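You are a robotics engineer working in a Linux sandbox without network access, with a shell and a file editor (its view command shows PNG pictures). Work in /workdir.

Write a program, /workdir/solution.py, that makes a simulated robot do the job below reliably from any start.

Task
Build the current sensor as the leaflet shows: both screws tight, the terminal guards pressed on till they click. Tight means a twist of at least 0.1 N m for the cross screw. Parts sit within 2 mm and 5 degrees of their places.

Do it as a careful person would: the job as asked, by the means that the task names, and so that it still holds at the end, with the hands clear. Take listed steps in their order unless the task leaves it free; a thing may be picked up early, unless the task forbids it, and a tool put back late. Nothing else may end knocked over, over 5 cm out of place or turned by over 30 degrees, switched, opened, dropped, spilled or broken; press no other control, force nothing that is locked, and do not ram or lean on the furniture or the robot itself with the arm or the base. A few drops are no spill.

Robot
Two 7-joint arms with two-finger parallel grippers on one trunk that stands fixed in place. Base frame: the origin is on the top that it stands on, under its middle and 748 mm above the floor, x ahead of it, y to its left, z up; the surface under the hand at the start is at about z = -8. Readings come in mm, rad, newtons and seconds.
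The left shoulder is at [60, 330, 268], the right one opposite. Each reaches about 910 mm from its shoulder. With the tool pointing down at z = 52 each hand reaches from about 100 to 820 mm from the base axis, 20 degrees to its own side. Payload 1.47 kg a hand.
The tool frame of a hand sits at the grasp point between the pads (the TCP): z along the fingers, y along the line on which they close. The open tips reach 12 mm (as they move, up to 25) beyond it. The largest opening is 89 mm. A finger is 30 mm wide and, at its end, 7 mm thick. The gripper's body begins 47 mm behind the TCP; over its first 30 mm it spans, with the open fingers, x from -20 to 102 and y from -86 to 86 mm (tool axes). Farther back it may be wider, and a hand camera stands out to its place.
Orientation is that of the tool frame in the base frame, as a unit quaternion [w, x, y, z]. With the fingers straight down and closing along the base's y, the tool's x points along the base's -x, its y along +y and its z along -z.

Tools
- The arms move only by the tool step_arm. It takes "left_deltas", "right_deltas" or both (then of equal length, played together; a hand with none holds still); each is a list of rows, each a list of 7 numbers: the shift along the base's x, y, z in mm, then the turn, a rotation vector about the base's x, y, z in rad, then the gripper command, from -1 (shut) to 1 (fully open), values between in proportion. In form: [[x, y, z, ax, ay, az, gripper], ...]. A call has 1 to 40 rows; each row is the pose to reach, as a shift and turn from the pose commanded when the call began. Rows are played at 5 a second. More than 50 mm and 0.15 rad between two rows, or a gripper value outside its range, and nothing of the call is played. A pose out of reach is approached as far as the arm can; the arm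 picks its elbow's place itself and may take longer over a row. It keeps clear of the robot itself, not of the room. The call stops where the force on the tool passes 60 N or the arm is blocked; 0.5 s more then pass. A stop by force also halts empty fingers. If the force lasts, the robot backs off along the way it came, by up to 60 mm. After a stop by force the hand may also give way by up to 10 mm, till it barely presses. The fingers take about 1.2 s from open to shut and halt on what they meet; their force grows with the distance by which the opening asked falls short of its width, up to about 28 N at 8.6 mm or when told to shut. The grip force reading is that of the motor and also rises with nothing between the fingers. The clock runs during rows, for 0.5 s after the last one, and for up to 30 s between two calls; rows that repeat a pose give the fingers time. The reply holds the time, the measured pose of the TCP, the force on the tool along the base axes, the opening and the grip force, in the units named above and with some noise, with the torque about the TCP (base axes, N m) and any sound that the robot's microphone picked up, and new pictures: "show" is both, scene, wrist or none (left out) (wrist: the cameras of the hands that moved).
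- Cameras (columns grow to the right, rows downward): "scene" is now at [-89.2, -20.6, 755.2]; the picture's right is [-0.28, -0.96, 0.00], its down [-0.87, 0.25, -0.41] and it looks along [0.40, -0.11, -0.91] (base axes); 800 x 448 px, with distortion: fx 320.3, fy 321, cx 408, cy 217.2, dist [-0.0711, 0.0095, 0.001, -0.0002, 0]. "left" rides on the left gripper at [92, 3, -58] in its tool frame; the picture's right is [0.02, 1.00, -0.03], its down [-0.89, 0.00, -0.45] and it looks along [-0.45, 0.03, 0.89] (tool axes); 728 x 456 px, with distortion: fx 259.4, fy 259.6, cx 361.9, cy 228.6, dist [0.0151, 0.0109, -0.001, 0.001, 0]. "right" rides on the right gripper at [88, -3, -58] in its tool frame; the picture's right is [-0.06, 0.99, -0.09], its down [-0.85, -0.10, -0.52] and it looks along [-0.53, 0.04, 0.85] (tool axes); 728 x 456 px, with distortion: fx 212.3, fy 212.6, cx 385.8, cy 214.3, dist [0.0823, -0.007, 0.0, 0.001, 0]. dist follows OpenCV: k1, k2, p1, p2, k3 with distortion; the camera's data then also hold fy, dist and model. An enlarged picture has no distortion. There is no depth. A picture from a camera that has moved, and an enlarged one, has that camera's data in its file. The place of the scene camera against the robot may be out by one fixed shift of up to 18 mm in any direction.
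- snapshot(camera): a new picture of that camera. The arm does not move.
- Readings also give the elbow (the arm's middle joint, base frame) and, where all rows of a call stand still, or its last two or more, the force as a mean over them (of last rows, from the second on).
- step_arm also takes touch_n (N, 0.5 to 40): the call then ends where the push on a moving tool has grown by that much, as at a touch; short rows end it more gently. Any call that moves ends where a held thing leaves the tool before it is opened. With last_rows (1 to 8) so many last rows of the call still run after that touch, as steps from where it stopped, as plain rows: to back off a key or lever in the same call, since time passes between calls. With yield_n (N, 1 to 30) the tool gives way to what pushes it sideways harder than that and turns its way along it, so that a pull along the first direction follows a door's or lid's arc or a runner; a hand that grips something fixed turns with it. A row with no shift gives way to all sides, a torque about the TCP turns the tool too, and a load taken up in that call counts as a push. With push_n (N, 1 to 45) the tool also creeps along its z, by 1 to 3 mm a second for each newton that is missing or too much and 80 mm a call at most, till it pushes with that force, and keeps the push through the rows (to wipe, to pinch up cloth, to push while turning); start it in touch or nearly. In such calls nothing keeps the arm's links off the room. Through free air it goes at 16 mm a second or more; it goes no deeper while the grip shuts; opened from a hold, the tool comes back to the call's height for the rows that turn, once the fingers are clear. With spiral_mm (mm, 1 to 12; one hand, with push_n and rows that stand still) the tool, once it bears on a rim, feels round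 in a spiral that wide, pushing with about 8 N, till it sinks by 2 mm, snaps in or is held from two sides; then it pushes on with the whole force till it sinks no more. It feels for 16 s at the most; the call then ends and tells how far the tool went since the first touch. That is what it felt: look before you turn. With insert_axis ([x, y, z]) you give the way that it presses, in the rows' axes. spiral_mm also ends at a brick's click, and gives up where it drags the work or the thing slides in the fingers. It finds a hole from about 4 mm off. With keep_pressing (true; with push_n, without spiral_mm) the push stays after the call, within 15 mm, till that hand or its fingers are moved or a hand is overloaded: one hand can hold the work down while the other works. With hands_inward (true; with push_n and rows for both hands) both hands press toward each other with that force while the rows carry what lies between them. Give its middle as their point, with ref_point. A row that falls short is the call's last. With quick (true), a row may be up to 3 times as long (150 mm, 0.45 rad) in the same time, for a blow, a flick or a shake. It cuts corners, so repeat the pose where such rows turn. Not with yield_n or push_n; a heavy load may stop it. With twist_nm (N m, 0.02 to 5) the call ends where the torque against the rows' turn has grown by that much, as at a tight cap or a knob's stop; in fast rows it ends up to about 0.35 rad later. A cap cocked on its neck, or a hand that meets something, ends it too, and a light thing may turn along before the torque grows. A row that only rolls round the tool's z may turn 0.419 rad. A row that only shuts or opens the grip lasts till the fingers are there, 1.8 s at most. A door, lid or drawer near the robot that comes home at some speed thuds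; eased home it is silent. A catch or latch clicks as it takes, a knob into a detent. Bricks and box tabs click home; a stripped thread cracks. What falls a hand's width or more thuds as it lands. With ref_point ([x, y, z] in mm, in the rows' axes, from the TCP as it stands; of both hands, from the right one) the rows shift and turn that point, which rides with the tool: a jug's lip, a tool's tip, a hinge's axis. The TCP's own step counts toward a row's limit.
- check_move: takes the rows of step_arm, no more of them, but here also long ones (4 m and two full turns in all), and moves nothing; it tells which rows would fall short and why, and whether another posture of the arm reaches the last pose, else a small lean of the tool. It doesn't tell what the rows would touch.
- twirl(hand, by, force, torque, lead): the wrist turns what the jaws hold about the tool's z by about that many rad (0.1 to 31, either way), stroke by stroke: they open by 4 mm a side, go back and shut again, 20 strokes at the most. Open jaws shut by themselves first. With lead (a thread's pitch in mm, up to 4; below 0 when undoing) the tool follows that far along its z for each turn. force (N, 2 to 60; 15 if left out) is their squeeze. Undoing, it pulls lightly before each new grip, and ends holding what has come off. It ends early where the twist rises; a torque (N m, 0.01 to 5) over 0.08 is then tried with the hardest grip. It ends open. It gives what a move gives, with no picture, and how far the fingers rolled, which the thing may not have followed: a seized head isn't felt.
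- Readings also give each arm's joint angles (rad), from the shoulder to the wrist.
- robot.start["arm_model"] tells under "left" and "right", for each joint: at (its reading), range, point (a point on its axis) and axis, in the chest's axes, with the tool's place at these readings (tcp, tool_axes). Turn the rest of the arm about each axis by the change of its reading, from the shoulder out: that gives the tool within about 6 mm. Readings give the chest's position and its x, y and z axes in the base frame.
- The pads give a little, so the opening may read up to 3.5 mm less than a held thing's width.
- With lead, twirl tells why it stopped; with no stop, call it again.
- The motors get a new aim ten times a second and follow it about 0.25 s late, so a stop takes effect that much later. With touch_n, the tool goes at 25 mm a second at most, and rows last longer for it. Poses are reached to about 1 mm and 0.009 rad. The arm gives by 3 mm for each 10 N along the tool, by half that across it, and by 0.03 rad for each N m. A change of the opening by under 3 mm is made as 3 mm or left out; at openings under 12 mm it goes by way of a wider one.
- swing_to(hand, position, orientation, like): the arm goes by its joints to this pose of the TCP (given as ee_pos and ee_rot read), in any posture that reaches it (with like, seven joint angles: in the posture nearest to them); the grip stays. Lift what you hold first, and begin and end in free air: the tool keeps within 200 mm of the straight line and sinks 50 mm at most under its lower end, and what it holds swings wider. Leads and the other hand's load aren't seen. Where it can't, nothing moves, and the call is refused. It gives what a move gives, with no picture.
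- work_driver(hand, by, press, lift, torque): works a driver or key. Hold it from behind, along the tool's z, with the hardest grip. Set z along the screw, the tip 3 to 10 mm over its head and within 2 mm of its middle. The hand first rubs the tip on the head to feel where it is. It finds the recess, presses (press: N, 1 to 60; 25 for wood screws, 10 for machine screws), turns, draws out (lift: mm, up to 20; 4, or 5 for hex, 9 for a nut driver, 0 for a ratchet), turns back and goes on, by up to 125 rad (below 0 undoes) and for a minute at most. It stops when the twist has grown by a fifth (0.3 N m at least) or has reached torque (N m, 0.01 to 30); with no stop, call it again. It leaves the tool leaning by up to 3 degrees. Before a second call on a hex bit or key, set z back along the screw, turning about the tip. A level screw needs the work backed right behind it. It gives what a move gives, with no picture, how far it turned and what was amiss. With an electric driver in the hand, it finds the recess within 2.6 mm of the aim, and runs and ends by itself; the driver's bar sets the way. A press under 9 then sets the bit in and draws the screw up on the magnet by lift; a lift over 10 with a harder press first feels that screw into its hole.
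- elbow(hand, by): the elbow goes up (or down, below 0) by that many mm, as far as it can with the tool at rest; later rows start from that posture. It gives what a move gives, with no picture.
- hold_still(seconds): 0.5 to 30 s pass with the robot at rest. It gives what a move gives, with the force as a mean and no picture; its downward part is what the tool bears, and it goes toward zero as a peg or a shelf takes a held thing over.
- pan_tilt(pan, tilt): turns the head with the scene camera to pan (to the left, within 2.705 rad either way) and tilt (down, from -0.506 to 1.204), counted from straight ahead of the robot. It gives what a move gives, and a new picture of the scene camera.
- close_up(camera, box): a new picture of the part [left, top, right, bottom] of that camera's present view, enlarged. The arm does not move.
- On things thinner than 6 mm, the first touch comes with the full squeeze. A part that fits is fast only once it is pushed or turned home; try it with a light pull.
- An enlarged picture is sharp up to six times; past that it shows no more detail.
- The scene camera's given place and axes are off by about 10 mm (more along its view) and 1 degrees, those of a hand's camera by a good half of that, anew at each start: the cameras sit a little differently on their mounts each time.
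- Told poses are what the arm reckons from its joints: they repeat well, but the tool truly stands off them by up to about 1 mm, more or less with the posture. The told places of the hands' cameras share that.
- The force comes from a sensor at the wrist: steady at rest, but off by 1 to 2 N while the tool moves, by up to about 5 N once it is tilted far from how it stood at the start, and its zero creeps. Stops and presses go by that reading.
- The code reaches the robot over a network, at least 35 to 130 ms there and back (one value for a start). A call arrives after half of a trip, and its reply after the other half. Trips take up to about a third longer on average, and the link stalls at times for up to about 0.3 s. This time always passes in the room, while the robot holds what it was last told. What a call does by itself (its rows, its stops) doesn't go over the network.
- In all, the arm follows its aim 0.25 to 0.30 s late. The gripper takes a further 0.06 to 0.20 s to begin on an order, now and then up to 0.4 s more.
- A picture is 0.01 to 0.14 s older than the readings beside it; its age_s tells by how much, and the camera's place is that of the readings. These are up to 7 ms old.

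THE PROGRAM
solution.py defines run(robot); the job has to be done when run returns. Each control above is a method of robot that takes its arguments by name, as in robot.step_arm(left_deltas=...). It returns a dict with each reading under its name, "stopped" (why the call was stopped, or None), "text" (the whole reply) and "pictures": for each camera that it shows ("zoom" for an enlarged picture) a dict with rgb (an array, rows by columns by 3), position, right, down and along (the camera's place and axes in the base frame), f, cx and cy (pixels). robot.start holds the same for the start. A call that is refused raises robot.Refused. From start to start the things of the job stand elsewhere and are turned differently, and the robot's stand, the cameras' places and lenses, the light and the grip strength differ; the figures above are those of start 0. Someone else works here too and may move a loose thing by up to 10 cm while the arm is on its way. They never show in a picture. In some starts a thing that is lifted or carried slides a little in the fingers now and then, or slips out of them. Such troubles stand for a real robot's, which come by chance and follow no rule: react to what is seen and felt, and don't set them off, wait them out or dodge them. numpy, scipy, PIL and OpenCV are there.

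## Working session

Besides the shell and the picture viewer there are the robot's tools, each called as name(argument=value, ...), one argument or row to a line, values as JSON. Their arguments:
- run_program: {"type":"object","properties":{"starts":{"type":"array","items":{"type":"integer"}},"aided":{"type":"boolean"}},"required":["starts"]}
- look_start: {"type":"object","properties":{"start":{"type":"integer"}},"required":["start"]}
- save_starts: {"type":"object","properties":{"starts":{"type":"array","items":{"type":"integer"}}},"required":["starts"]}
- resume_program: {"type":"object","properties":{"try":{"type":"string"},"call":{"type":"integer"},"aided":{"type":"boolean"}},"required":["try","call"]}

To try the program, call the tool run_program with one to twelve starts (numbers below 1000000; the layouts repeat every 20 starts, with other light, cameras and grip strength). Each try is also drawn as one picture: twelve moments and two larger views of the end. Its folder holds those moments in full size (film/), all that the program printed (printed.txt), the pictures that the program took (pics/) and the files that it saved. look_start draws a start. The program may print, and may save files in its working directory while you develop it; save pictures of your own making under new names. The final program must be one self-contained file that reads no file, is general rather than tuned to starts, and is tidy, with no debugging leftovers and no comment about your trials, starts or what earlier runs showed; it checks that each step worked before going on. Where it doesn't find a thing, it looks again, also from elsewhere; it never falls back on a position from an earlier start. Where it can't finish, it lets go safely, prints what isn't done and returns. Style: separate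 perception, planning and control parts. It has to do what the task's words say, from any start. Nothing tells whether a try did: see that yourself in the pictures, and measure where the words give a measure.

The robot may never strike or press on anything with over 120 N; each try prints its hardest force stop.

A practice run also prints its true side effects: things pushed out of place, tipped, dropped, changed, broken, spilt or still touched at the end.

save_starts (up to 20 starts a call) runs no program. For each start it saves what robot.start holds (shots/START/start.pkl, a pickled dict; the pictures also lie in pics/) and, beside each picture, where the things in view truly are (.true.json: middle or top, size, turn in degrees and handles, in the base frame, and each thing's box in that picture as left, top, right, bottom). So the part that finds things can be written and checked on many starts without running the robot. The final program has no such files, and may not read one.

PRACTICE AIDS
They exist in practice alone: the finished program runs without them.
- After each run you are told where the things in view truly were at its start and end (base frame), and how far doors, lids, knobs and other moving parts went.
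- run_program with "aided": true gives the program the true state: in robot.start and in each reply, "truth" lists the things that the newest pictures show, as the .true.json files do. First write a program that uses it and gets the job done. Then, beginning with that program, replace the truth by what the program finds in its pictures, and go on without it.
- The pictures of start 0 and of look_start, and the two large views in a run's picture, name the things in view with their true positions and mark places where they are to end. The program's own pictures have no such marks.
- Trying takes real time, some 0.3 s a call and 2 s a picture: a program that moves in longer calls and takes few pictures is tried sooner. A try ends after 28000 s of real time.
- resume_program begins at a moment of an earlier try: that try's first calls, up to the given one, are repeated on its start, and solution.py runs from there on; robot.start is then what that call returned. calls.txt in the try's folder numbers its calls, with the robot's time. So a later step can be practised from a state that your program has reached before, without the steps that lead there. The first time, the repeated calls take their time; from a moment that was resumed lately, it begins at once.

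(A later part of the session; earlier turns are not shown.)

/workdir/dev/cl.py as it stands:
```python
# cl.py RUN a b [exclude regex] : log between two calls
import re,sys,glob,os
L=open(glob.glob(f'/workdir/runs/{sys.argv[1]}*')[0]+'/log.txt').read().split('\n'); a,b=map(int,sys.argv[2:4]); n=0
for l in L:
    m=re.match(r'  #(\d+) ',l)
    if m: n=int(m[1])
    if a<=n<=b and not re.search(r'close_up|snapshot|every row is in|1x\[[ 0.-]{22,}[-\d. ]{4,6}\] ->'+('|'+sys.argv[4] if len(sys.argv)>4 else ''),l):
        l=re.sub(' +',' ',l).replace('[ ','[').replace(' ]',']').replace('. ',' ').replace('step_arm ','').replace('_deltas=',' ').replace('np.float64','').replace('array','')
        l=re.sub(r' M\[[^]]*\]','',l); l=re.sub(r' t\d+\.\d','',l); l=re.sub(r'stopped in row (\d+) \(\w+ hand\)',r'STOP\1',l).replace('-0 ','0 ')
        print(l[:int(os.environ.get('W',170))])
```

```bash
cd /workdir; W=220 python3 dev/cl.py 046_start157 895 945 close_up | cut -c1-260 | tail -60; cat src/42_ways.py
```

```text
 #895 right 2x[0 0 0 0 0 0 1.] -> [309.9, -410.2, 319.8] F[-0.3, 0.4, -0.6] g88.9 
 #897 right 11x[109 149 -161 0.23 0.4 -1.03 1.] -> [419.3, -260.8, 158.8] F[-0.9, -1.1, -0.5] g88.9 [1.23 -0.26 -1.21 2.36 0.16 1.08 1.02] 
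 #898 left 1x[0 1 -14 0 0 0 -1.] touch_n=3.0 -> [363.2, -154.9, 249.2] F[-0.2, 1.3, 0.0] g28.9 
 #899 left 1x[0 0 -7 0 0 0 -1.] touch_n=3.0 -> [363.3, -155.1, 241.5] F[-0.1, 1.0, -0.3] g28.9 
tip 0.87 [-0.09 3.46 177.72] screw 0.72 -0.3 way [-1.85 3.11 -12.33]
 #903 left 1x[-2 3 -8 0 0 0 -1.] touch_n=3 -> [361.3, -152.0, 234.1] F[-0.3, 1.5, -0.2] g28.9 
tip 0.84 [-0.13 3.66 177.7] screw 0.75 -0.2 way [0.38 -0.21 -4.11]
 #907 left 1x[0 0 -12 0 0 0 -1.] touch_n=3 -> [361.9, -152.5, 227.0] F[-0.1, 1.4, 0.3] g28.9 STOP1: TOUCH
 #908 left 36x[5 -5 0 0 0 -2.52 -1.] push_n=10 twist_nm=0.22 -> [365.8, -157.8, 226.5] F[-1.0, 2.3, 9.3] g28.9 [0.87 0.37 0.16 1.57 -0.06 1.21 -0.95] 
 #909 left 3x[0 0 28 0 0 0 -1.] -> [365.6, -156.8, 247.0] F[0.1, 1.0, -0.7] g28.9 
 #910 left 18x[-2 1 3 0.02 -0.02 2.52 -1.] touch_n=3.0 -> [363.7, -156.4, 250.4] F[0.1, 1.1, -0.5] g28.9 [1.1 0.36 -0.1 1.51 0.03 1.29 1.52] 
 #911 left 1x[0 1 -7 0 0 0 -1.] touch_n=3.0 -> [364.1, -154.7, 242.7] F[0.0, 1.2, -0.3] g28.9 
tip 0.84 [-1.03 1.75 177.76] screw 0.68 -0.2 way [0.13 -0.66 -13.39]
 #915 left 1x[0 -1 -9 0 0 0 -1.] touch_n=3 -> [363.6, -155.9, 234.3] F[-0.2, 1.5, -0.4] g28.9 
tip 0.83 [-1.04 1.5 177.75] screw 0.67 -0.6 way [0.37 0.31 -4.72]
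 #919 left 1x[0 0 -12 0 0 0 -1.] touch_n=3 -> [364.5, -155.7, 227.4] F[0.4, 1.2, 0.2] g28.9 STOP1: TOUCH
 #920 left 36x[-3 2 0 0 0 -2.52 -1.] push_n=10 twist_nm=0.22 -> [360.8, -155.4, 226.3] F[-1.0, 2.7, 9.4] g28.9 [0.79 0.34 0.27 1.62 -0.1 1.18 -0.91] 
 #921 left 3x[0 0 28 0 0 0 -1.] -> [360.8, -153.7, 247.1] F[-0.1, 1.4, -0.5] g28.9 
 #922 left 18x[2 -1 2 -0.02 0.01 2.52 -1.] touch_n=3.0 -> [362.9, -154.5, 249.3] F[-0.2, 1.3, -0.3] g28.9 [1.02 0.34 0 1.53 -0.01 1.28 1.54] 
 #923 left 1x[0 0 -6 0 0 0 -1.] touch_n=3.0 -> [362.9, -154.8, 243.4] F[-0.1, 1.2, -0.5] g28.9 
tip 0.88 [-1.96 0.73 177.65] screw 0.76 -1.2 way [1.96 1.62 -14.58]
 #927 left 1x[2 2 -10 0 0 0 -1.] touch_n=3 -> [365.5, -152.3, 233.7] F[0.2, 1.4, -0.8] g28.9 
tip 0.83 [-2.32 0.84 177.84] screw 0.77 -1.2 way [-0.38 -0.68 -4.72]
 #931 left 1x[0 0 -12 0 0 0 -1.] touch_n=3 -> [364.8, -153.0, 227.0] F[0.3, 0.9, 0.0] g28.9 STOP1: TOUCH
 #932 left 36x[-3 -1 0 0 0 -2.52 -1.] push_n=10 twist_nm=0.22 -> [363.7, -155.7, 226.0] F[-0.2, 1.4, 0.0] g28.9 [0.82 0.35 0.24 1.61 -0.09 1.18 -0.08] STOP25: the torque grew by the amount asked; the commanded pose is no
 #933 left 1x[0 0 6 0 0 0 -1.] -> [363.4, -155.4, 232.2] F[0.0, 1.3, -0.5] g28.9 
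tip 0.91 [-2.93 0.56 177.74] screw 0.79 -1.2 way [-0.41 0.51 -3.55]
 #937 left 3x[0 0 28 0 0 0 -1.] -> [363.6, -155.5, 259.8] F[0.2, 1.3, -0.3] g28.9 
 #938 swing_to hand=right position=[456.58 -343.93 366.47] like=[0.46 -0.37 -0.51 2 0.04 1.4 0.78] -> [456.8, -343.9, 366.9] F[-1.1, 0.0, -0.8] g88.9 [0.43 -0.36 -0.48 1.99 0.06 1.41 0.76] 
 #939 swing_to hand=right position=[310 -410 320.] like=[0.92 -1.13 -0.65 2.35 -0.6 1.79 0.46] -> [310.0, -409.6, 320.0] F[-0.2, 0.2, -0.4] g88.9 [0.85 -1.09 -0.64 2.35 -0.56 1.75 0.41] 
TROUBLE Unreachable('the left arm finds no way to [359 -300 266.]') ['tighten_screws', 'drive', 'travel'] call 939
 #941 left 13x[-36 194 14 -0.51 0.22 1.42 -1.] -> [327.5, 38.4, 273.6] F[-0.1, 0.8, -0.5] g28.9 [0.57 -0.59 0.15 2.6 0.48 0.75 0.73] 
 #942 right 2x[0 0 0 0 0 0 0.01] -> [310.0, -409.5, 319.9] F[-0.2, 0.2, -0.6] g45.2 
 #944 right 14x[58 320 -52 0.68 0.91 -1.14 0.01] -> [368.2, -90.2, 268.2] F[-1.3, -0.5, -0.2] g45.2 [1.12 -0.4 -0.91 2.45 0.84 1.16 1.09] 
LIFT = 30.0


def backed(tool, distance):
    return tool @ pose((0, 0, -distance))


def surface_points(box, spacing):
    axes = [np.linspace(a, b, int(np.ceil((b - a) / spacing)) + 1) for a, b in box]
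    grid = np.array(box_corners(*axes))
    low, high = np.transpose(box)
    return grid[((grid == low) | (grid == high)).any(1)]


@functools.lru_cache(None)
def hand_points(gap, spacing=34.0):
    return np.vstack([surface_points(box, spacing) for box in hand_boxes(gap)])


def carried(poses, points):
    """The points, given in the tool frame, for each of the tool poses."""
    poses = np.reshape(poses, (-1, 4, 4))
    return points @ poses[:, :3, :3].transpose(0, 2, 1) + poses[:, None, :3, 3]


def blend(start, end, step=40.0, spin=0.14, extra_turn=0.0):
    """Poses in even steps from start (left out) to end; extra_turn is added to the turn about the vertical."""
    w, *_, z = Rotation.from_matrix(end[:3, :3] @ start[:3, :3].T).as_quat(scalar_first=True)
    twist = wrap(2 * np.arctan2(z, w))
    lean = rotvec(rot(-twist * EZ) @ end[:3, :3] @ start[:3, :3].T)
    twist += extra_turn
    shift = end[:3, 3] - start[:3, 3]
    count = int(max(norm(shift) / step, np.hypot(twist, norm(lean)) / spin)) + 1
    return [pose(start[:3, 3] + f * shift, rot(f * twist * EZ) @ rot(f * lean) @ start[:3, :3])
            for f in np.arange(1, count + 1) / count]


class Planner:
    """Finds postures and free ways for one arm."""

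    EASY = np.array([0.7, -0.2, -0.3, 2.2, -0.1, 1.0, 0.0])
    WEIGHTS = np.array([0.25, 0.3, 0.25, 0.1, 0.2, 0.1, 0.06])
    SEEDS = np.array([(q1, -0.3, q3, 2.4, q5, q6, q7) for q1, q3 in ((-0.6, 0), (0.6, 0), (1.8, 0), (1.5, -1), (0, 1))
                      for q5, q6 in ((0, 1), (1.6, 1.2), (-1.6, 1.2), (0, -0.7), (2.9, -0.7), (-2.9, -0.7))
                      for q7 in (-1.6, 1.6)])
    RADII = np.array([70, 68, 62, 66, 66, 56, 54, 48, 46, 46, 46, 58, 42, 42, 44, 46, 44, 42])
    UPPER, FAR_FROM_HAND = 8, 10
    MARGIN, HOPELESS = 12.0, 9.0
    PARKED = np.array([1.3, -0.9, -1.1, 2.3, -0.7, 1.5, 0.6])

    def __init__(self, chain, world):
        self.chain, self.world = chain, world
        self.side = int(np.sign(chain.shoulder[1]))
        self.hand = hand_points(FULL_GAP)
        self.skip = ()
        self.other = np.zeros((0, 4))
        self.home = tool_down((310, 410 * self.side, 320), 0.0)
        self.home_posture = chain.solve(self.home, self.PARKED)[0][0]
        self.setbacks = []

    def holding(self, gap, thing=None, T=None):
        """The planner for a hand that is this far open and holds a thing at pose T."""
        planner = copy.copy(self)
        planner.hand, planner.skip = hand_points(round(gap)), (thing,)
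        if thing:
            planner.hand = np.vstack([planner.hand, apply(T, surface_points(thing.shape.bounds.T, 15))])
        return planner

    def links(self, q):
        """Tool poses and the centres of balls that cover the links."""
        T, points, axes = self.chain.forward(q)
        shoulder, top, elbow, wrist, flange = (points[:, i] for i in (1, 2, 3, 4, 6))
        forearm = axes[:, 4] * np.sign(((wrist - elbow) * axes[:, 4]).sum(1, keepdims=True))
        balls = [shoulder + f * (top - shoulder) for f in (0, 0.3, 0.6, 0.85)]
        balls += [elbow, elbow + 50 * self.side * axes[:, 3]]
        balls += [wrist - d * forearm for d in (280, 225, 170, 115, 60, 0)]
        balls += [wrist - d * forearm + bulge * self.side * axes[:, 5] for d, bulge in ((115, 28), (60, 50), (0, 52))]
        return T, np.stack(balls + [flange - d * T[:, :3, 2] for d in (105, 60, 15)], 1)

    def body(self, q):
        """The whole arm in one posture as balls (centre, radius), for the other arm to keep clear of."""
        T, balls = self.links(q)
        hand = np.array([(0, 0, -110, 62), (0, 45, -45, 48), (0, -45, -45, 48), (0, 0, 0, 50), (80, 0, -80, 42)])
        return np.vstack([np.column_stack([balls[0], self.RADII]),
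                          np.column_stack([apply(T[0], hand[:, :3]), hand[:, 3]])])

    def from_other(self, points):
        gaps = cdist(points.reshape(-1, 3), self.other[:, :3]) - self.other[:, 3]
        return gaps.min(1, initial=1e3).reshape(points.shape[:-1])

    def arm_room(self, q):
        """For each posture, the least distance of the links from the room, the other arm and the own hand."""
        T, balls = self.links(q)
        lower, far = slice(self.UPPER, None), slice(self.FAR_FROM_HAND)
        outer = np.min([self.world.room_distance(balls), self.world.work_distance(balls),
                        self.from_other(balls), column_distance(balls, [-self.side])], 0) - self.RADII
        wrist = column_distance(balls[:, lower], [self.side]) - self.RADII[lower] + 6
        hand = carried(T, self.hand[::3])
        own = np.linalg.norm(hand[:, :, None] - balls[:, None, far], axis=3) - self.RADII[far]
        return np.min([outer.min(1), wrist.min(1), own.min((1, 2))], 0)

    def hand_room(self, poses):
        """For each tool pose, the least distance of the hand and its load from anything else."""
        points = carried(poses, self.hand)
        return np.minimum(self.world.distance(points, self.skip), self.from_other(points)).min(1)

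    def strain(self, q):
        """How awkward postures are."""
        spare = np.minimum(q - self.chain.low, self.chain.high - q)
        return ((q - self.EASY) ** 2 * self.WEIGHTS + 3 * np.maximum(1 - spare / 0.4, 0) ** 2).sum(-1)

    def postures(self, poses):
        """Postures for the first pose from which the tool gets through the others, and their strains; best first."""
        q, there = self.chain.solve(poses[-1], self.SEEDS)
        q, strain = q[there], np.zeros(there.sum())
        for T in poses[::-1]:
            if len(q):
                before, (q, there) = q, self.chain.solve(T, q, 8)
                there &= (self.arm_room(q) > 4) & (np.abs(q - before).max(1) < 1.1)
                q, strain = q[there], np.maximum(strain, self.strain(q))[there]
        order = np.argsort(strain)
        return q[order], strain[order]

    def effort(self, tool, distance):
        """How awkward it is to come down to this pose; poses at which the arm had trouble count for more."""
        gaps = [(weight, *difference(tool, T)) for weight, T in self.setbacks]
        troubles = sum(weight if norm(spin) < 0.3 else 0.5 for weight, shift, spin in gaps if norm(shift) < 25)
        if troubles >= self.HOPELESS or self.from_other(carried(shifted(tool, distance * EZ), self.hand)).min() < 0:
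            return np.inf
        return min(self.postures([shifted(tool, distance * EZ), tool])[1], default=np.inf) + troubles

    def raised(self, tool):
        """Where the hand goes with what it has gripped: straight up, or back along the fingers if a wall is near."""
        up = shifted(tool, LIFT * EZ)
        return up if self.world.wall_distance(carried(up, self.hand)).min() > 15 else backed(tool, LIFT)

    def carriage(self, start, end):
        """The easiest way of a load between two tool poses that needs no change of posture: its strain and its poses."""
        ways = [[start, *way[::2], way[-1], end] for way in self.routes(self.raised(start), shifted(end, 35 * EZ))]
        return min(((min(self.postures(way)[1], default=np.inf) + 0.06 * len(way), way) for way in ways),
                   key=first, default=(np.inf, []))

    def follow(self, q, poses):
        """The postures in which the arm passes the poses, or None if it can't."""
        path = [q]
        for T in poses:
            solved, there = self.chain.solve(T, path[-1], 6, 0.03)
            if not there[0] or np.abs(solved[0] - path[-1]).max() > 0.6:
                return None
            path.append(solved[0])
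        room = self.arm_room(path)
        return np.array(path[1:]) if room.min() > min(2, room[0] - 2) else None

    def routes(self, start, end):
        """Free ways of the tool, each up, across and down, the low and direct ones first."""
        ends = np.array([start, end])
        need = np.minimum(self.hand_room(ends) - 1, self.MARGIN)
        heights = carried(ends, self.hand)[..., 2].min(1) - self.world.table
        twist = wrap(heading(end @ inverse(start)))
        levels = (0, 25, 36, 48, 60, 72, 85, 110, 160, 230)[2 * (norm(end[:2, 3] - start[:2, 3]) > 90):]
        for extra_turn in (0, -2 * np.pi * np.sign(twist)):
            for detour in (None, (300, 150 * self.side)):
                for level in levels:
                    up, over = (shifted(T, EZ * max(level - h, 0)) for T, h in zip(ends, heights))
                    across = blend(up, over, 20 if detour else 40, 0.07 if detour else 0.14, extra_turn)
                    if detour:
                        bow = np.append(detour - (up[:2, 3] + over[:2, 3]) / 2, 0)
                        across = [shifted(T, bow * np.sin(np.pi * k / len(across))) for k, T in enumerate(across, 1)]
                    way = [start, *blend(start, up), *across, *blend(over, end)]
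                    fine = np.array([T for a, b in zip(way, way[1:]) for T in blend(a, b, 14, 0.1)])
                    away = np.linalg.norm(fine[:, None, :3, 3] - ends[:, :3, 3], axis=2)
                    if (self.hand_room(fine) > np.minimum((need + 0.1 * np.maximum(away - 30, 0)).min(1),
                                                          self.MARGIN)).all():
                        yield [T for a, b in zip(way, way[1:]) for T in blend(a, b, 45, 0.145)]
                        break

    def swing_is_free(self, a, b, need):
        """Whether the straight way between two postures is free and keeps close to the tool's straight line."""
        q = np.linspace(a, b, int(np.abs(b - a).max() / 0.08) + 3)
        T = self.chain.forward(q)[0]
        places = T[:, :3, 3]
        stray = cdist(places, np.linspace(places[0], places[-1], 20)).min(1).max()
        if stray > 160 or places[:, 2].min() < min(places[[0, -1], 2]) - 35:
            return False
        room = self.arm_room(q)
        return room.min() > min(8, room[0] - 1, room[-1] - 1) and self.hand_room(T).min() > need

    def swings(self, start, goal, random):
        """Postures that lead from start to goal by straight ways of the joints, or None."""
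        need = min(2 * self.MARGIN, *self.hand_room(self.chain.forward([start, goal])[0]) - 3)
        trees = [[start]], [[goal]]
        if self.swing_is_free(start, goal, need):
            return [goal]
        for k in range(250):
            middle = start + random.uniform(0, 1, 7) * (goal - start)
            middle += random.uniform(0, 0.6) * (self.EASY - middle) + random.normal(0, 0.25 + k / 400, 7)
            middle = np.clip(middle, self.chain.low + 0.15, self.chain.high - 0.15)
            if self.arm_room(middle)[0] < 20 or self.hand_room(self.chain.forward(middle)[0])[0] < 50:
                continue
            links = []
            for tree in trees:
                nearest = sorted(tree, key=lambda path: len(path) + norm(path[-1] - middle))[:3]
                link = next((path for path in nearest if self.swing_is_free(path[-1], middle, need)), None)
                if link:
                    links.append(link)
                    tree.append(link + [middle])
            if len(links) == 2:
                return links[0][1:] + [middle] + links[1][::-1]
        return None
```

```bash
cd /workdir; grep -v "^  #" runs/046_start151/log.txt | awk '/^===== tighten/{f=1} f' | head -70 | cut -c1-200; grep -A16 -m1 "^survey" runs/046_start151/log.txt
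```

```text
===== tighten call 995 real 2857
plans [None] cpu 370
make way screwdriver [142.91 -74.25   7.11] None
make way terminal guard [ 150.31 -111.5    -0.49] None
make way terminal guard [157.49  35.7   -0.49] 4.59871998242664
neighbour screw holder 0.95 [ 0.82 -0.36  0.24]
neighbour screwdriver 0.34 [ 4.86 11.43 -0.4 ]
neighbour terminal guard 0.79 [ 0.26 -0.81 -0.09]
anyhow (0.67, np.float64(2.39), array([158.25,  35.23,  -6.66]), 0) (0.67, np.float64(2.35), array([158.25,  35.22,  -6.67]), 0)
look terminal guard 0.67 [158.25  35.23  -6.66] [ 0.76 -0.47  0.35] 0 views 3
plan right 4.6 hold [19.61  0.   25.15] [ 0.  0. -1.] open 10 to [ 320.   -280.     -7.01] [0. 0. 1.] 9
check 0.82 [0.28 0.02 0.  ]
at grasp [ 0.25  0.45 -0.01]
laid down terminal guard [ 333.82 -266.09   18.14] [ 0.92 -1.39 -0.96]
plans [None] cpu 390
make way screwdriver [142.91 -74.25   7.11] None
make way terminal guard [ 150.57 -112.18   -0.49] None
neighbour terminal guard 0.84 [ 1.01  0.87 -0.15]
anyhow (0.31, np.float64(1.98), array([141.86, -73.4 ,   7.76]), 88) (0.33, np.float64(1.88), array([140.94, -71.26,   6.35]), 90)
look screwdriver 0.31 [141.86 -73.4    7.76] [-0.73  5.79  0.65] 88 views 3
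TROUBLE Lost('the screwdriver is not where it seemed to be') ['tighten_screws', 'fetch', 'make_way', 'make_sure_of'] call 1037
===== tighten call 1037 real 2977
survey 
   bar rack 0.84 [401. 334.  -1.] 0 
   board rack 0.84 [ 348. -129.   -2.] 0 
   screw holder 0.94 [232.  87.  -0.] 0 
   screwdriver 0.33 [456.  89.   7.] 90 
   terminal guard 0.85 [ 320. -280.   -0.] 0 
   terminal guard 0.84 [ 150. -112.   -0.] 0
plans [None] cpu 413
make way screwdriver [456.    88.52   7.11] None
anyhow (0.37, np.float64(2.04), array([457.83,  83.71,   8.36]), 88) (0.77, np.float64(2.45), array([470.9 ,  77.56,   7.22]), 90)
look screwdriver 0.77 [470.9   77.56   7.22] [ 14.01 -15.83   0.11] 90 views 3
plans [None] cpu 428
make way screwdriver [470.88  82.51   7.22] None
push screwdriver [453.22 -21.14  23.86] [460.78  23.22  23.86] [-0.99  0.17 -0.  ]
survey 
   bar rack 0.84 [401. 334.  -1.] 0 
   board rack 0.83 [ 348. -129.   -2.] 0 
   screw holder 0.94 [232.  87.  -0.] 0 
   screwdriver 0.34 [455. 106.   7.] 90 
   terminal guard 0.85 [ 320. -280.   -0.] 0 
   terminal guard 0.84 [ 150. -112.   -0.] 0
plans [None] cpu 442
make way screwdriver [455.37 106.18   7.11] None
anyhow (0.38, np.float64(2.05), array([457.29,  94.89,   6.39]), 85) (0.81, np.float64(2.44), array([472.31,  88.56,   3.86]), 84)
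look screwdriver 0.81 [472.31  88.56   3.86] [ 16.49 -22.55  -3.25] 84 views 3
plans [None] cpu 457
make way screwdriver [472.53  93.48   4.41] None
push screwdriver [445.98  -8.73  23.75] [453.54  35.63  23.75] [-0.99  0.17 -0.  ]
survey 
   bar rack 0.84 [401. 334.  -1.] 0 
   board rack 0.84 [ 348. -129.   -2.] 0 
   screw holder 0.94 [232.  87.  -0.] 0 
   screwdriver 0.33 [462. 105.   7.] 90 
   terminal guard 0.85 [ 320. -280.   -0.] 0 
   terminal guard 0.84 [ 150. -112.   -0.] 0
plans [None] cpu 471
make way screwdriver [461.55 104.94   7.11] None
anyhow (0.36, np.float64(2.06), array([475.86, 113.58,   6.99]), 90) (0.8, np.float64(2.42), array([473.94,  87.82,   6.07]), 85)
look screwdriver 0.8 [473.94  87.82   6.07] [ 11.21 -21.93  -1.05] 85 views 3
plans [None] cpu 487
make way screwdriver [474.09  92.75   6.54] None
push screwdriver [454.91 -19.81  25.48] [459.95   9.76  25.48] [0.17 0.99 0.  ]
survey 
   bar rack 0.84 [401. 334.  -1.] 0 
   board rack 0.84 [ 348. -129.   -2.] 0 
   screw holder 0.94 [232.  87.  -0.] 0 
   screwdriver 0.35 [455. 106.   7.] 90 
   terminal guard 0.84 [ 150. -112.   -0.] 0 
survey 
   bar rack 0.75 [401. 334.  -1.] 0 
   board rack 0.83 [ 348. -129.   -2.] 0 
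   screw holder 0.94 [232.  87.  -0.] 0 
   screwdriver 0.40 [149.  68.   7.] 90 
   board 0.80 [ 265. -120.    4.] 2 
   terminal guard 0.84 [ 150. -112.   -0.] 0 
   terminal guard 0.80 [157.  36.  -0.] 0 
   bar 0.94 [394. 248.  -5.] 0 
   bar 0.90 [388. 377.   6.] 1 
   bar 0.73 [465. 333.   2.] 8 
   sensing block 0.82 [263. 334.  -0.] 0 
   sensing block 0.81 [269. 402.  -0.] 0 
   sensing block 0.80 [533. 394.  -0.] 0 
   core 0.91 [281.  14.   4.] 0 
   core 0.89 [159. 140.   4.] 0 
   core 0.38 [387. -23.   4.] 180 
```

```bash
cd /workdir; cat dev/sv.py; cat dev/show.py; cat src/26_recognise.py
```

```text
# sv.py RUN[:index] x y half ... : plan view crops of survey pictures
exec(open('/workdir/dev/olib.py').read())
ims=[]; A=sys.argv[1:]
for a,x,y,h in zip(A[::4],A[1::4],A[2::4],A[3::4]):
    run,_,i=a.partition(':'); D=[d for d in pickle.load(open(glob.glob(f'/workdir/runs/{run}*/kept.pkl')[0],'rb')) if d['label']=='survey']
    p=unpack(D[int(i or 0)]); h=int(h); ims.append(ortho(p,pose((float(x),float(y),0),rot(-QUARTER*EZ)),h,h,max(200//h,1),0))
mont(ims,min(len(ims),3),400)
# show.py RUN label [indices] | show.py RUN:call RUN:call ... : overlays of kept pictures
exec(open('/workdir/dev/olib.py').read())
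def get(name):
    run=glob.glob(f'/workdir/runs/{name}*')[0]; D=pickle.load(open(f'{run}/kept.pkl','rb')); st=sorted(glob.glob(f'{run}/state_*'))
    scale=float(os.environ.get('S',0)) or pickle.load(open(st[0],'rb'))['scale']
    return [dict(d,scale=scale) for d in D]
if ':' in sys.argv[1]:
    D=[]
    for a in sys.argv[1:]:
        name,calls=a.split(':'); A=get(name)
        for c in calls.split(','):
            lab=c.rstrip('0123456789'); n=int(c[len(lab):]); D.append(min((d for d in A if d['label'].startswith(lab)),key=lambda d:abs(d['n']-n)))
            if D[-1]['label']=='tip': D[-1:]=[d for d in A if d['n']==D[-1]['n']]
else:
    D=[d for d in get(sys.argv[1]) if d['label'] in sys.argv[2].split(',')]
    if len(sys.argv)<4: print([d['n'] for d in D]); sys.exit()
    D=[D[int(i)] for i in sys.argv[3].split(',')]
ims=[]
for d in D:
    p=unpack(d); scale=d['scale']; sh=next((k.shape for k in KINDS if k.name==d.get('kind')),base_shape()).scaled(scale)
    im=draw(p,[(sh,d['fit'])]+[(globals()[n+'_shape']().scaled(scale),T) for n,T in d.get('more',[])] if 'fit' in d and not os.environ.get('RAW') else [],2 if p.size[0]<1000 else 1,float(os.environ.get('G',0.8))); cv2.putText(im,f"{d['label']} #{d['n']}",(8,30),0,1,(0,255,255),2); ims.append(im)
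n=len(ims); cols=1 if n==1 else 2 if n<=4 else 3; mont(ims,cols,{1:1000,2:640,3:500}[cols])
def pattern_middle(kind, shape):
    return (0, 0, 52) if kind is DRIVER else shape.bounds.mean(0)


def resting_pose(kind, shape, rest, place, yaw):
    """The pose of a thing that lies in this way at a place on the table."""
    height, spin = rest
    T = pose(rotation=rot(EZ * yaw) @ rot(spin))
    corners = apply(T, np.vstack(shape.corners))
    middle = apply(T, pattern_middle(kind, shape))
    return shifted(T, place - (middle[0], middle[1], corners[:, 2].min() - height))


def swivelled(picture, shape, T, angle, reach, blur):
    """The best match of a shape that may be turned by up to this angle about the vertical and shifted by reach."""
    middle, spread = apply(T, shape.bounds.mean(0)), picture.spread(T[:3, 3], blur)
    return max((best_shift(picture, shape, swung(T, middle, spin * EZ), reach, spread=spread)
                for spin in np.linspace(-angle, angle, 5)), key=first)


def unrolled(kind, T):
    """For a round thing, the same pose with its y level."""
    return T @ turn(np.arctan2(-T[2, 1], -T[2, 0]) * EZ) if kind.round else T


def bearing(thing):
    """The yaw of a lying thing, counted from its usual rest."""
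    return heading(unrolled(thing.kind, thing.pose) @ inverse(thing.kind.rest))


def levelled(kind, shape, T, table):
    """The nearest pose in which the thing lies flat on the table."""
    T = unrolled(kind, T)
    ups = [-EZ, kind.rest[2, :3]] if kind.round else AXES
    up = T[:3, :3] @ max(ups, key=lambda v: v @ T[2, :3])
    T = swung(T, apply(T, shape.bounds.mean(0)), unit(np.cross(up, EZ)) * np.arccos(min(up[2], 1)))
    return shifted(T, EZ * (table - apply(T, np.vstack(shape.corners))[:, 2].min()))


def flattened(kind, shape, T, table, eye):
    """The pose flat on the table that looks like T from eye; None if T lies clearly higher."""
    flat = levelled(kind, shape, T, table)
    drops = (apply(unrolled(kind, T), shape.box) - apply(flat, shape.box))[:, 2]
    ray = flat[:3, 3] - eye
    return shifted(flat, -ray * (1, 1, 0) * drops.mean() / ray[2]) if drops.max() < 3 else None


def settled(kind, shape, T, table, eye):
    """The pose on or above the table that looks like T from eye."""
    flat, ray = flattened(kind, shape, T, table, eye), eye - T[:3, 3]
    sunk = max(table - apply(T, np.vstack(shape.corners))[:, 2].min(), 0)
    return shifted(T, sunk * ray / ray[2]) if flat is None else flat


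def best_fit(picture, kind, world, pixel, yaw, rests, screens, reach):
    """Tries the ways in which a thing could lie at a pixel of the picture."""
    shape = world.shape(kind)
    period = np.pi if len(kind.symmetries) > 1 and rests is kind.rests else 2 * np.pi
    stride = np.pi / 12 if kind.small else 0.05
    if kind.small:
        yaws = yaw + np.arange(0, period, stride)
    else:
        spins = stride * np.arange(-(reach // 5), reach // 5 + 1)
        yaws = [yaw + flip + spin for flip in np.arange(0, period, np.pi) for spin in spins]
    spread = picture.spread(picture.at_height(pixel, world.table), 1.3)
    guesses = []
    for rest, angle in itertools.product(rests, yaws):
        T = resting_pose(kind, shape, rest, world.table * EZ, angle)
        place = picture.at_height(pixel, apply(T, shape.bounds.mean(0))[2])
        guesses.append(best_shift(picture, shape, shifted(T, place * (1, 1, 0)), reach, spread=spread))
    guesses = [swivelled(picture, shape, T, 0.4 * stride, 2, 0.5) for _, T in best_of(guesses, 5)]
    free = len(rests) > 1
    sigma = (4, 4, 3 if free else 1, *[0.05 if free else 0.01] * 2, 0.2)
    fit = best_supported(fit_pose([picture], shape, T, sigma, 1.5 if kind.small else 2.5, screens)
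                         for _, T in best_of(guesses, 3))
    fit.pose = unrolled(kind, fit.pose)
    return fit


def examine(picture, kind, world, spot, others, reach):
    """The thing of this kind that best explains the picture within reach of a spot (a pose on the table)."""
    shape = world.shape(kind)
    radius = norm(np.ptp(shape.bounds, axis=0)) / 2
    crop = picture.cropped(spot[None, :3, 3], (1.6 if kind is DRIVER else 1.1) * radius + reach + 8)
    larger = [world.fixture, world.base] + [t for t in others if kind.small and not t.kind.small]
    screens = [t.screen for t in larger if norm(t.centre - spot[:3, 3]) < t.radius + radius]
    pixel = crop.project(spot[:3, 3])
    fit = best_fit(crop, kind, world, pixel, heading(spot), kind.rests, screens, reach)
    thing = Thing(kind, shape, fit.pose, fit.support)
    if thing.trust < CERTAIN and kind.odd_rests:
        fit = best_fit(crop, kind, world, pixel, heading(spot), kind.odd_rests, screens, reach)
        if fit.support - ODD_REST_DOUBT > thing.trust:
            thing = Thing(kind, shape, fit.pose, fit.support - ODD_REST_DOUBT)
    thing.pose = settled(kind, shape, thing.pose, world.table, crop.eye)
    shown, whole = (len(visible_edges(crop, *thing.screen, hiding)[0]) for hiding in (screens, ()))
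    thing.trust *= min(shown / (whole + 1) + 0.35, 1)
    return thing


def in_sight(picture, point):
    """Whether the camera sees a point past the hands, the arms and the mast."""
    ray = np.linspace(point, picture.eye, 40)[1:-8]
    gaps = cdist(ray, picture.balls[:, :3]) - picture.balls[:, 3]
    free = min(gaps.min(initial=1), mast_distance(ray[ray[:, 2] < 500]).min(initial=1), column_distance(ray).min())
    return free > 0 and unscreened(picture, point[None])[0] and picture.colours(point).any()


def share_in_view(picture, thing):
    points = apply(thing.pose, thing.shape.points[::3])
    return np.mean(unscreened(picture, points) & picture.colours(points).any(1))


def covered(points, thing, eye):
    """The share of the points that lie within the thing's outline as seen from eye."""
    back = inverse(thing.pose)
    return thing.shape.hides(apply(back, eye + 2 * (points - eye)), apply(back, eye), 1.5).mean()


def without_doubles(things, eye):
    """Of things that claim the same patch of a picture, keeps the likelier."""
    kept = []
    for thing in sorted(things, key=lambda t: t.trust + 0.1 * (not t.kind.small), reverse=True):
        rivals = [t for t in kept if thing.trust < CERTAIN or t.kind.colour == thing.kind.colour]
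        if all(covered(apply(thing.pose, thing.shape.points[::3]), t, eye) < 0.55 for t in rivals):
            kept.append(thing)
    return kept


def recognise(view, world, kinds=KINDS):
    """The loose things that a plan view shows."""
    picture, found = view.picture, []
    view.blank(world.fixture, world.base, *world.fitted())
    for kind in kinds:
        yaws = np.arange(0, np.pi, np.pi / (2 if kind.small else 36))
        tries = 12
        for score, spot in view.peaks(kind.pattern, yaws, world.scale if kind.sized else 1.0, 0.35, 10, 60):
            if not tries or sum(t.kind is kind and t.trust > PLAIN for t in found + world.fitted()) >= kind.count:
                break
            point = spot[None, :3, 3]
            sure = [t for t in found if t.trust > (SURE if t.kind.colour != kind.colour or t.kind is kind else CERTAIN)]
            taken = any(covered(point, t, picture.eye) for t in sure if kind.small or t.kind.colour == kind.colour)
            nearer = point[0] - (25 if kind.small else 105) * (score > 0.8) * world.fixture.pose[:3, 1]
            if not taken and (world.is_open(point[0]) or world.is_open(nearer)) and in_sight(picture, point[0]):
                tries -= 1
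                thing = examine(picture, kind, world, spot, sure, 8)
                if thing.trust < SURE and score > 0.55 and tries > 7 and not kind.small:
                    thing = examine(picture, kind, world, spot, sure, 20)
                thing.note = score, thing.trust  # DEV
                thing.trust *= min(score + 0.35, 1) * min(share_in_view(picture, thing) + 0.2, 1)
                if thing.trust > 0.8 or world.is_open(point[0]):
                    found.append(thing)
    return without_doubles([thing for thing in found if thing.trust > LIKELY], picture.eye)


def find_backdrop(view, world):
    """Makes out where the bare mat ends behind the fixture."""
    ys = Backdrop.Y[Backdrop.Y >= Backdrop.NEAREST]
    points = apply(world.fixture.pose, np.reshape(box_corners(Backdrop.X, ys, [-PLATE_THICKNESS]), (-1, len(ys), 3)))
    cells = (view.picture.at_height(view.picture.project(points), view.z) - view.points[0, 0])[..., :2] / view.step
    inside = ((cells > 0) & (cells < view.shown.shape[::-1])).all(-1)
    taken = (lookup(np.where(view.shown, view.maps["other"], 1), cells) > 0.5) | ~inside
    taken = np.pad(ndimage.binary_fill_holes(taken), ((0, 0), (0, 9)), constant_values=True)
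    bulky = ndimage.binary_dilation(ndimage.binary_opening(taken, np.ones((8, 8))), iterations=4, mask=taken)
    first_cell = bulky.argmax(1)
    blue = np.pad(lookup(view.maps["blue"], cells), ((0, 0), (0, 20)))
    bins = np.take_along_axis(blue, first_cell[:, None] + np.arange(6), 1).mean(1) > 0.3
    return Backdrop(ys[0] + (first_cell - 0.5) * Backdrop.STEP, bins)
```

```bash
cd /workdir; python3 dev/sv.py 046_start151:0 450 90 200 046_start151:1 450 90 200; cp pics/m.png pics/a.png; grep -n "^look screwdriver" -B12 runs/046_start151/log.txt | grep -o "#[0-9]* close_up\|look screwdriver.*" | sed -n 1,14p; cat src/22_colour.py
```

```text
#1030 close_up
#1031 close_up
#1034 close_up
#1037 close_up
look screwdriver 0.31 [141.86 -73.4    7.76] [-0.73  5.79  0.65] 88 views 3
#1060 close_up
#1063 close_up
#1066 close_up
look screwdriver 0.77 [470.9   77.56   7.22] [ 14.01 -15.83   0.11] 90 views 3
#1100 close_up
#1103 close_up
#1106 close_up
look screwdriver 0.81 [472.31  88.56   3.86] [ 16.49 -22.55  -3.25] 84 views 3
#1140 close_up
# ----------------------------------------------------------------------------------------------
# Perception: finding things by their colour and outline
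# ----------------------------------------------------------------------------------------------

def ramp(values, low, high):
    return np.clip((values - low) / (high - low), 0, 1)


class PlanView:
    """A picture laid out on a level plane, with a map (0 to 1) for each kind of colour."""

    def __init__(self, picture, low, high, z, step):
        self.picture, self.z, self.step = picture, z, step
        xs, ys = (np.arange(a, b, step) for a, b in zip(low, high))
        self.points = np.stack([*np.meshgrid(xs, ys), np.full((len(ys), len(xs)), z)], -1)
        pixels = picture.project(self.points)
        self.rgb = lookup(cv2.blur(picture.rgb, (3, 3)), pixels).astype(np.float32)
        self.shown = picture.contains(pixels) & self.rgb.any(2)
        r, g, b = np.moveaxis(self.rgb, 2, 0)
        greenness = (g - r) / (g + r + 20)
        self.mat = self.mat_colour(self.shown & (greenness > 0.1) & (g > 0.85 * b))
        mat_r, mat_g, _ = np.moveaxis(self.mat, 2, 0)
        green = ramp(greenness * (mat_g + mat_r + 20) / np.maximum(mat_g - mat_r, 5), 0.35, 0.75)
        blue = ramp((b - g) / (b + g + 20), 0.06, 0.2) * ramp((b - r) / (b + r + 20), 0.1, 0.25)
        warm = ramp((r - b) / (r + b + 20), 0.14, 0.28) * ramp((r - g) / (r + g + 20), 0.0, 0.04)
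        grey = (1 - green) * (1 - blue) * (1 - warm)
        ratios = np.log((self.rgb + 12) / (self.mat + 12))
        tint = np.hypot(ratios[..., 0] - ratios[..., 1], ratios[..., 2] - ratios[..., 1])
        value = self.rgb.max(2) / mat_g
        maps = dict(blue=blue, warm=warm, grey=grey, light=grey * ramp(value, 0.65, 0.95),
                    dark=ramp(value, 0.8, 0.55) * (1 - blue) * (1 - warm),
                    other=ramp(np.hypot(tint, 0.6 * ratios[..., 1]), 0.1, 0.28))
        unlike = ramp(np.hypot(tint, 0.8 * ratios[..., 1]), 0.08, 0.22)
        maps["laminate"] = unlike * ramp(greenness, 0.05, 0.12) * (1 - blue) * ramp(value, 1.2, 1.0)
        self.maps = {name: (values * self.shown).astype(np.float32) for name, values in maps.items()}

    def mat_colour(self, greenish):
        """The colour that the bare mat has at each place, with its shadows and its sheen."""
        typical = np.median(self.rgb[greenish], 0) if greenish.any() else np.array([60, 150, 110], np.float32)
        ratios = np.log((self.rgb + 12) / (typical + 12))
        bare = greenish & (np.abs(ratios[..., 2] - ratios[..., 1]) < 0.14) & (ratios[..., 1] > -0.9)
        size = np.maximum(np.array(bare.shape[::-1]) * self.step // 8, 2).astype(int).tolist()
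        sums = cv2.resize(np.dstack([self.rgb, np.ones_like(bare)]) * bare[..., None], size, interpolation=cv2.INTER_AREA)
        sums = cv2.GaussianBlur(sums, (0, 0), 3.5) + 0.01 * np.append(typical, 1)
        return cv2.resize((sums[..., :3] / sums[..., 3:]).astype(np.float32), bare.shape[::-1])

    def blank(self, *things):
        """Takes what these things cover out of the colour maps."""
        for thing in things:
            for corners in thing.shape.corners:
                rays = apply(thing.pose, corners) - self.picture.eye
                shadow = self.picture.eye + rays * (self.z - self.picture.eye[2]) / np.minimum(rays[:, 2:], -1)
                cells = cv2.convexHull(np.round((shadow - self.points[0, 0])[:, :2] / self.step).astype(np.int32))
                for values in self.maps.values():
                    cv2.fillConvexPoly(values, cells, 0)

    def matches(self, pattern, yaws, scale=1.0):
        """For each place the best score of the pattern, and its yaw."""
        n = int(max(np.hypot(*outer) for _, _, outer, _ in pattern) * scale / self.step) + 1
        xs, ys = np.meshgrid(*[np.arange(-n, n + 1) * self.step / scale] * 2)
        best, best_yaw = np.full(self.shown.shape, -9.0), np.zeros(self.shown.shape)
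        for yaw in yaws:
            u, v = np.abs(xs * np.cos(yaw) + ys * np.sin(yaw)), np.abs(ys * np.cos(yaw) - xs * np.sin(yaw))
            kernels = {}
            for colour, weight, *sizes in pattern:
                outer, inner = (ramp(np.minimum(a - u, b - v) / self.step, -0.5, 0.5) * (a > 0) for a, b in sizes)
                frame = np.maximum(outer - inner, 0)
                kernels[colour] = kernels.get(colour, 0) + weight * frame / frame.sum()
            score = sum(cv2.filter2D(self.maps[c], -1, k, borderType=cv2.BORDER_CONSTANT) for c, k in kernels.items())
            best_yaw[score > best] = yaw
            best = np.maximum(best, score)
        return best, best_yaw

    def peaks(self, pattern, yaws, scale, least, apart, count):
        """The best places of a pattern, as scores and poses."""
        score, yaw = self.matches(pattern, yaws, scale)
        tops = (score == ndimage.maximum_filter(score, int(2 * apart / self.step) | 1)) & (score > least)
        cells = sorted(map(tuple, np.argwhere(tops)), key=lambda cell: -score[cell])[:count]
        return [(float(score[cell]), pose(self.points[cell], rot(EZ * yaw[cell]))) for cell in cells]
```

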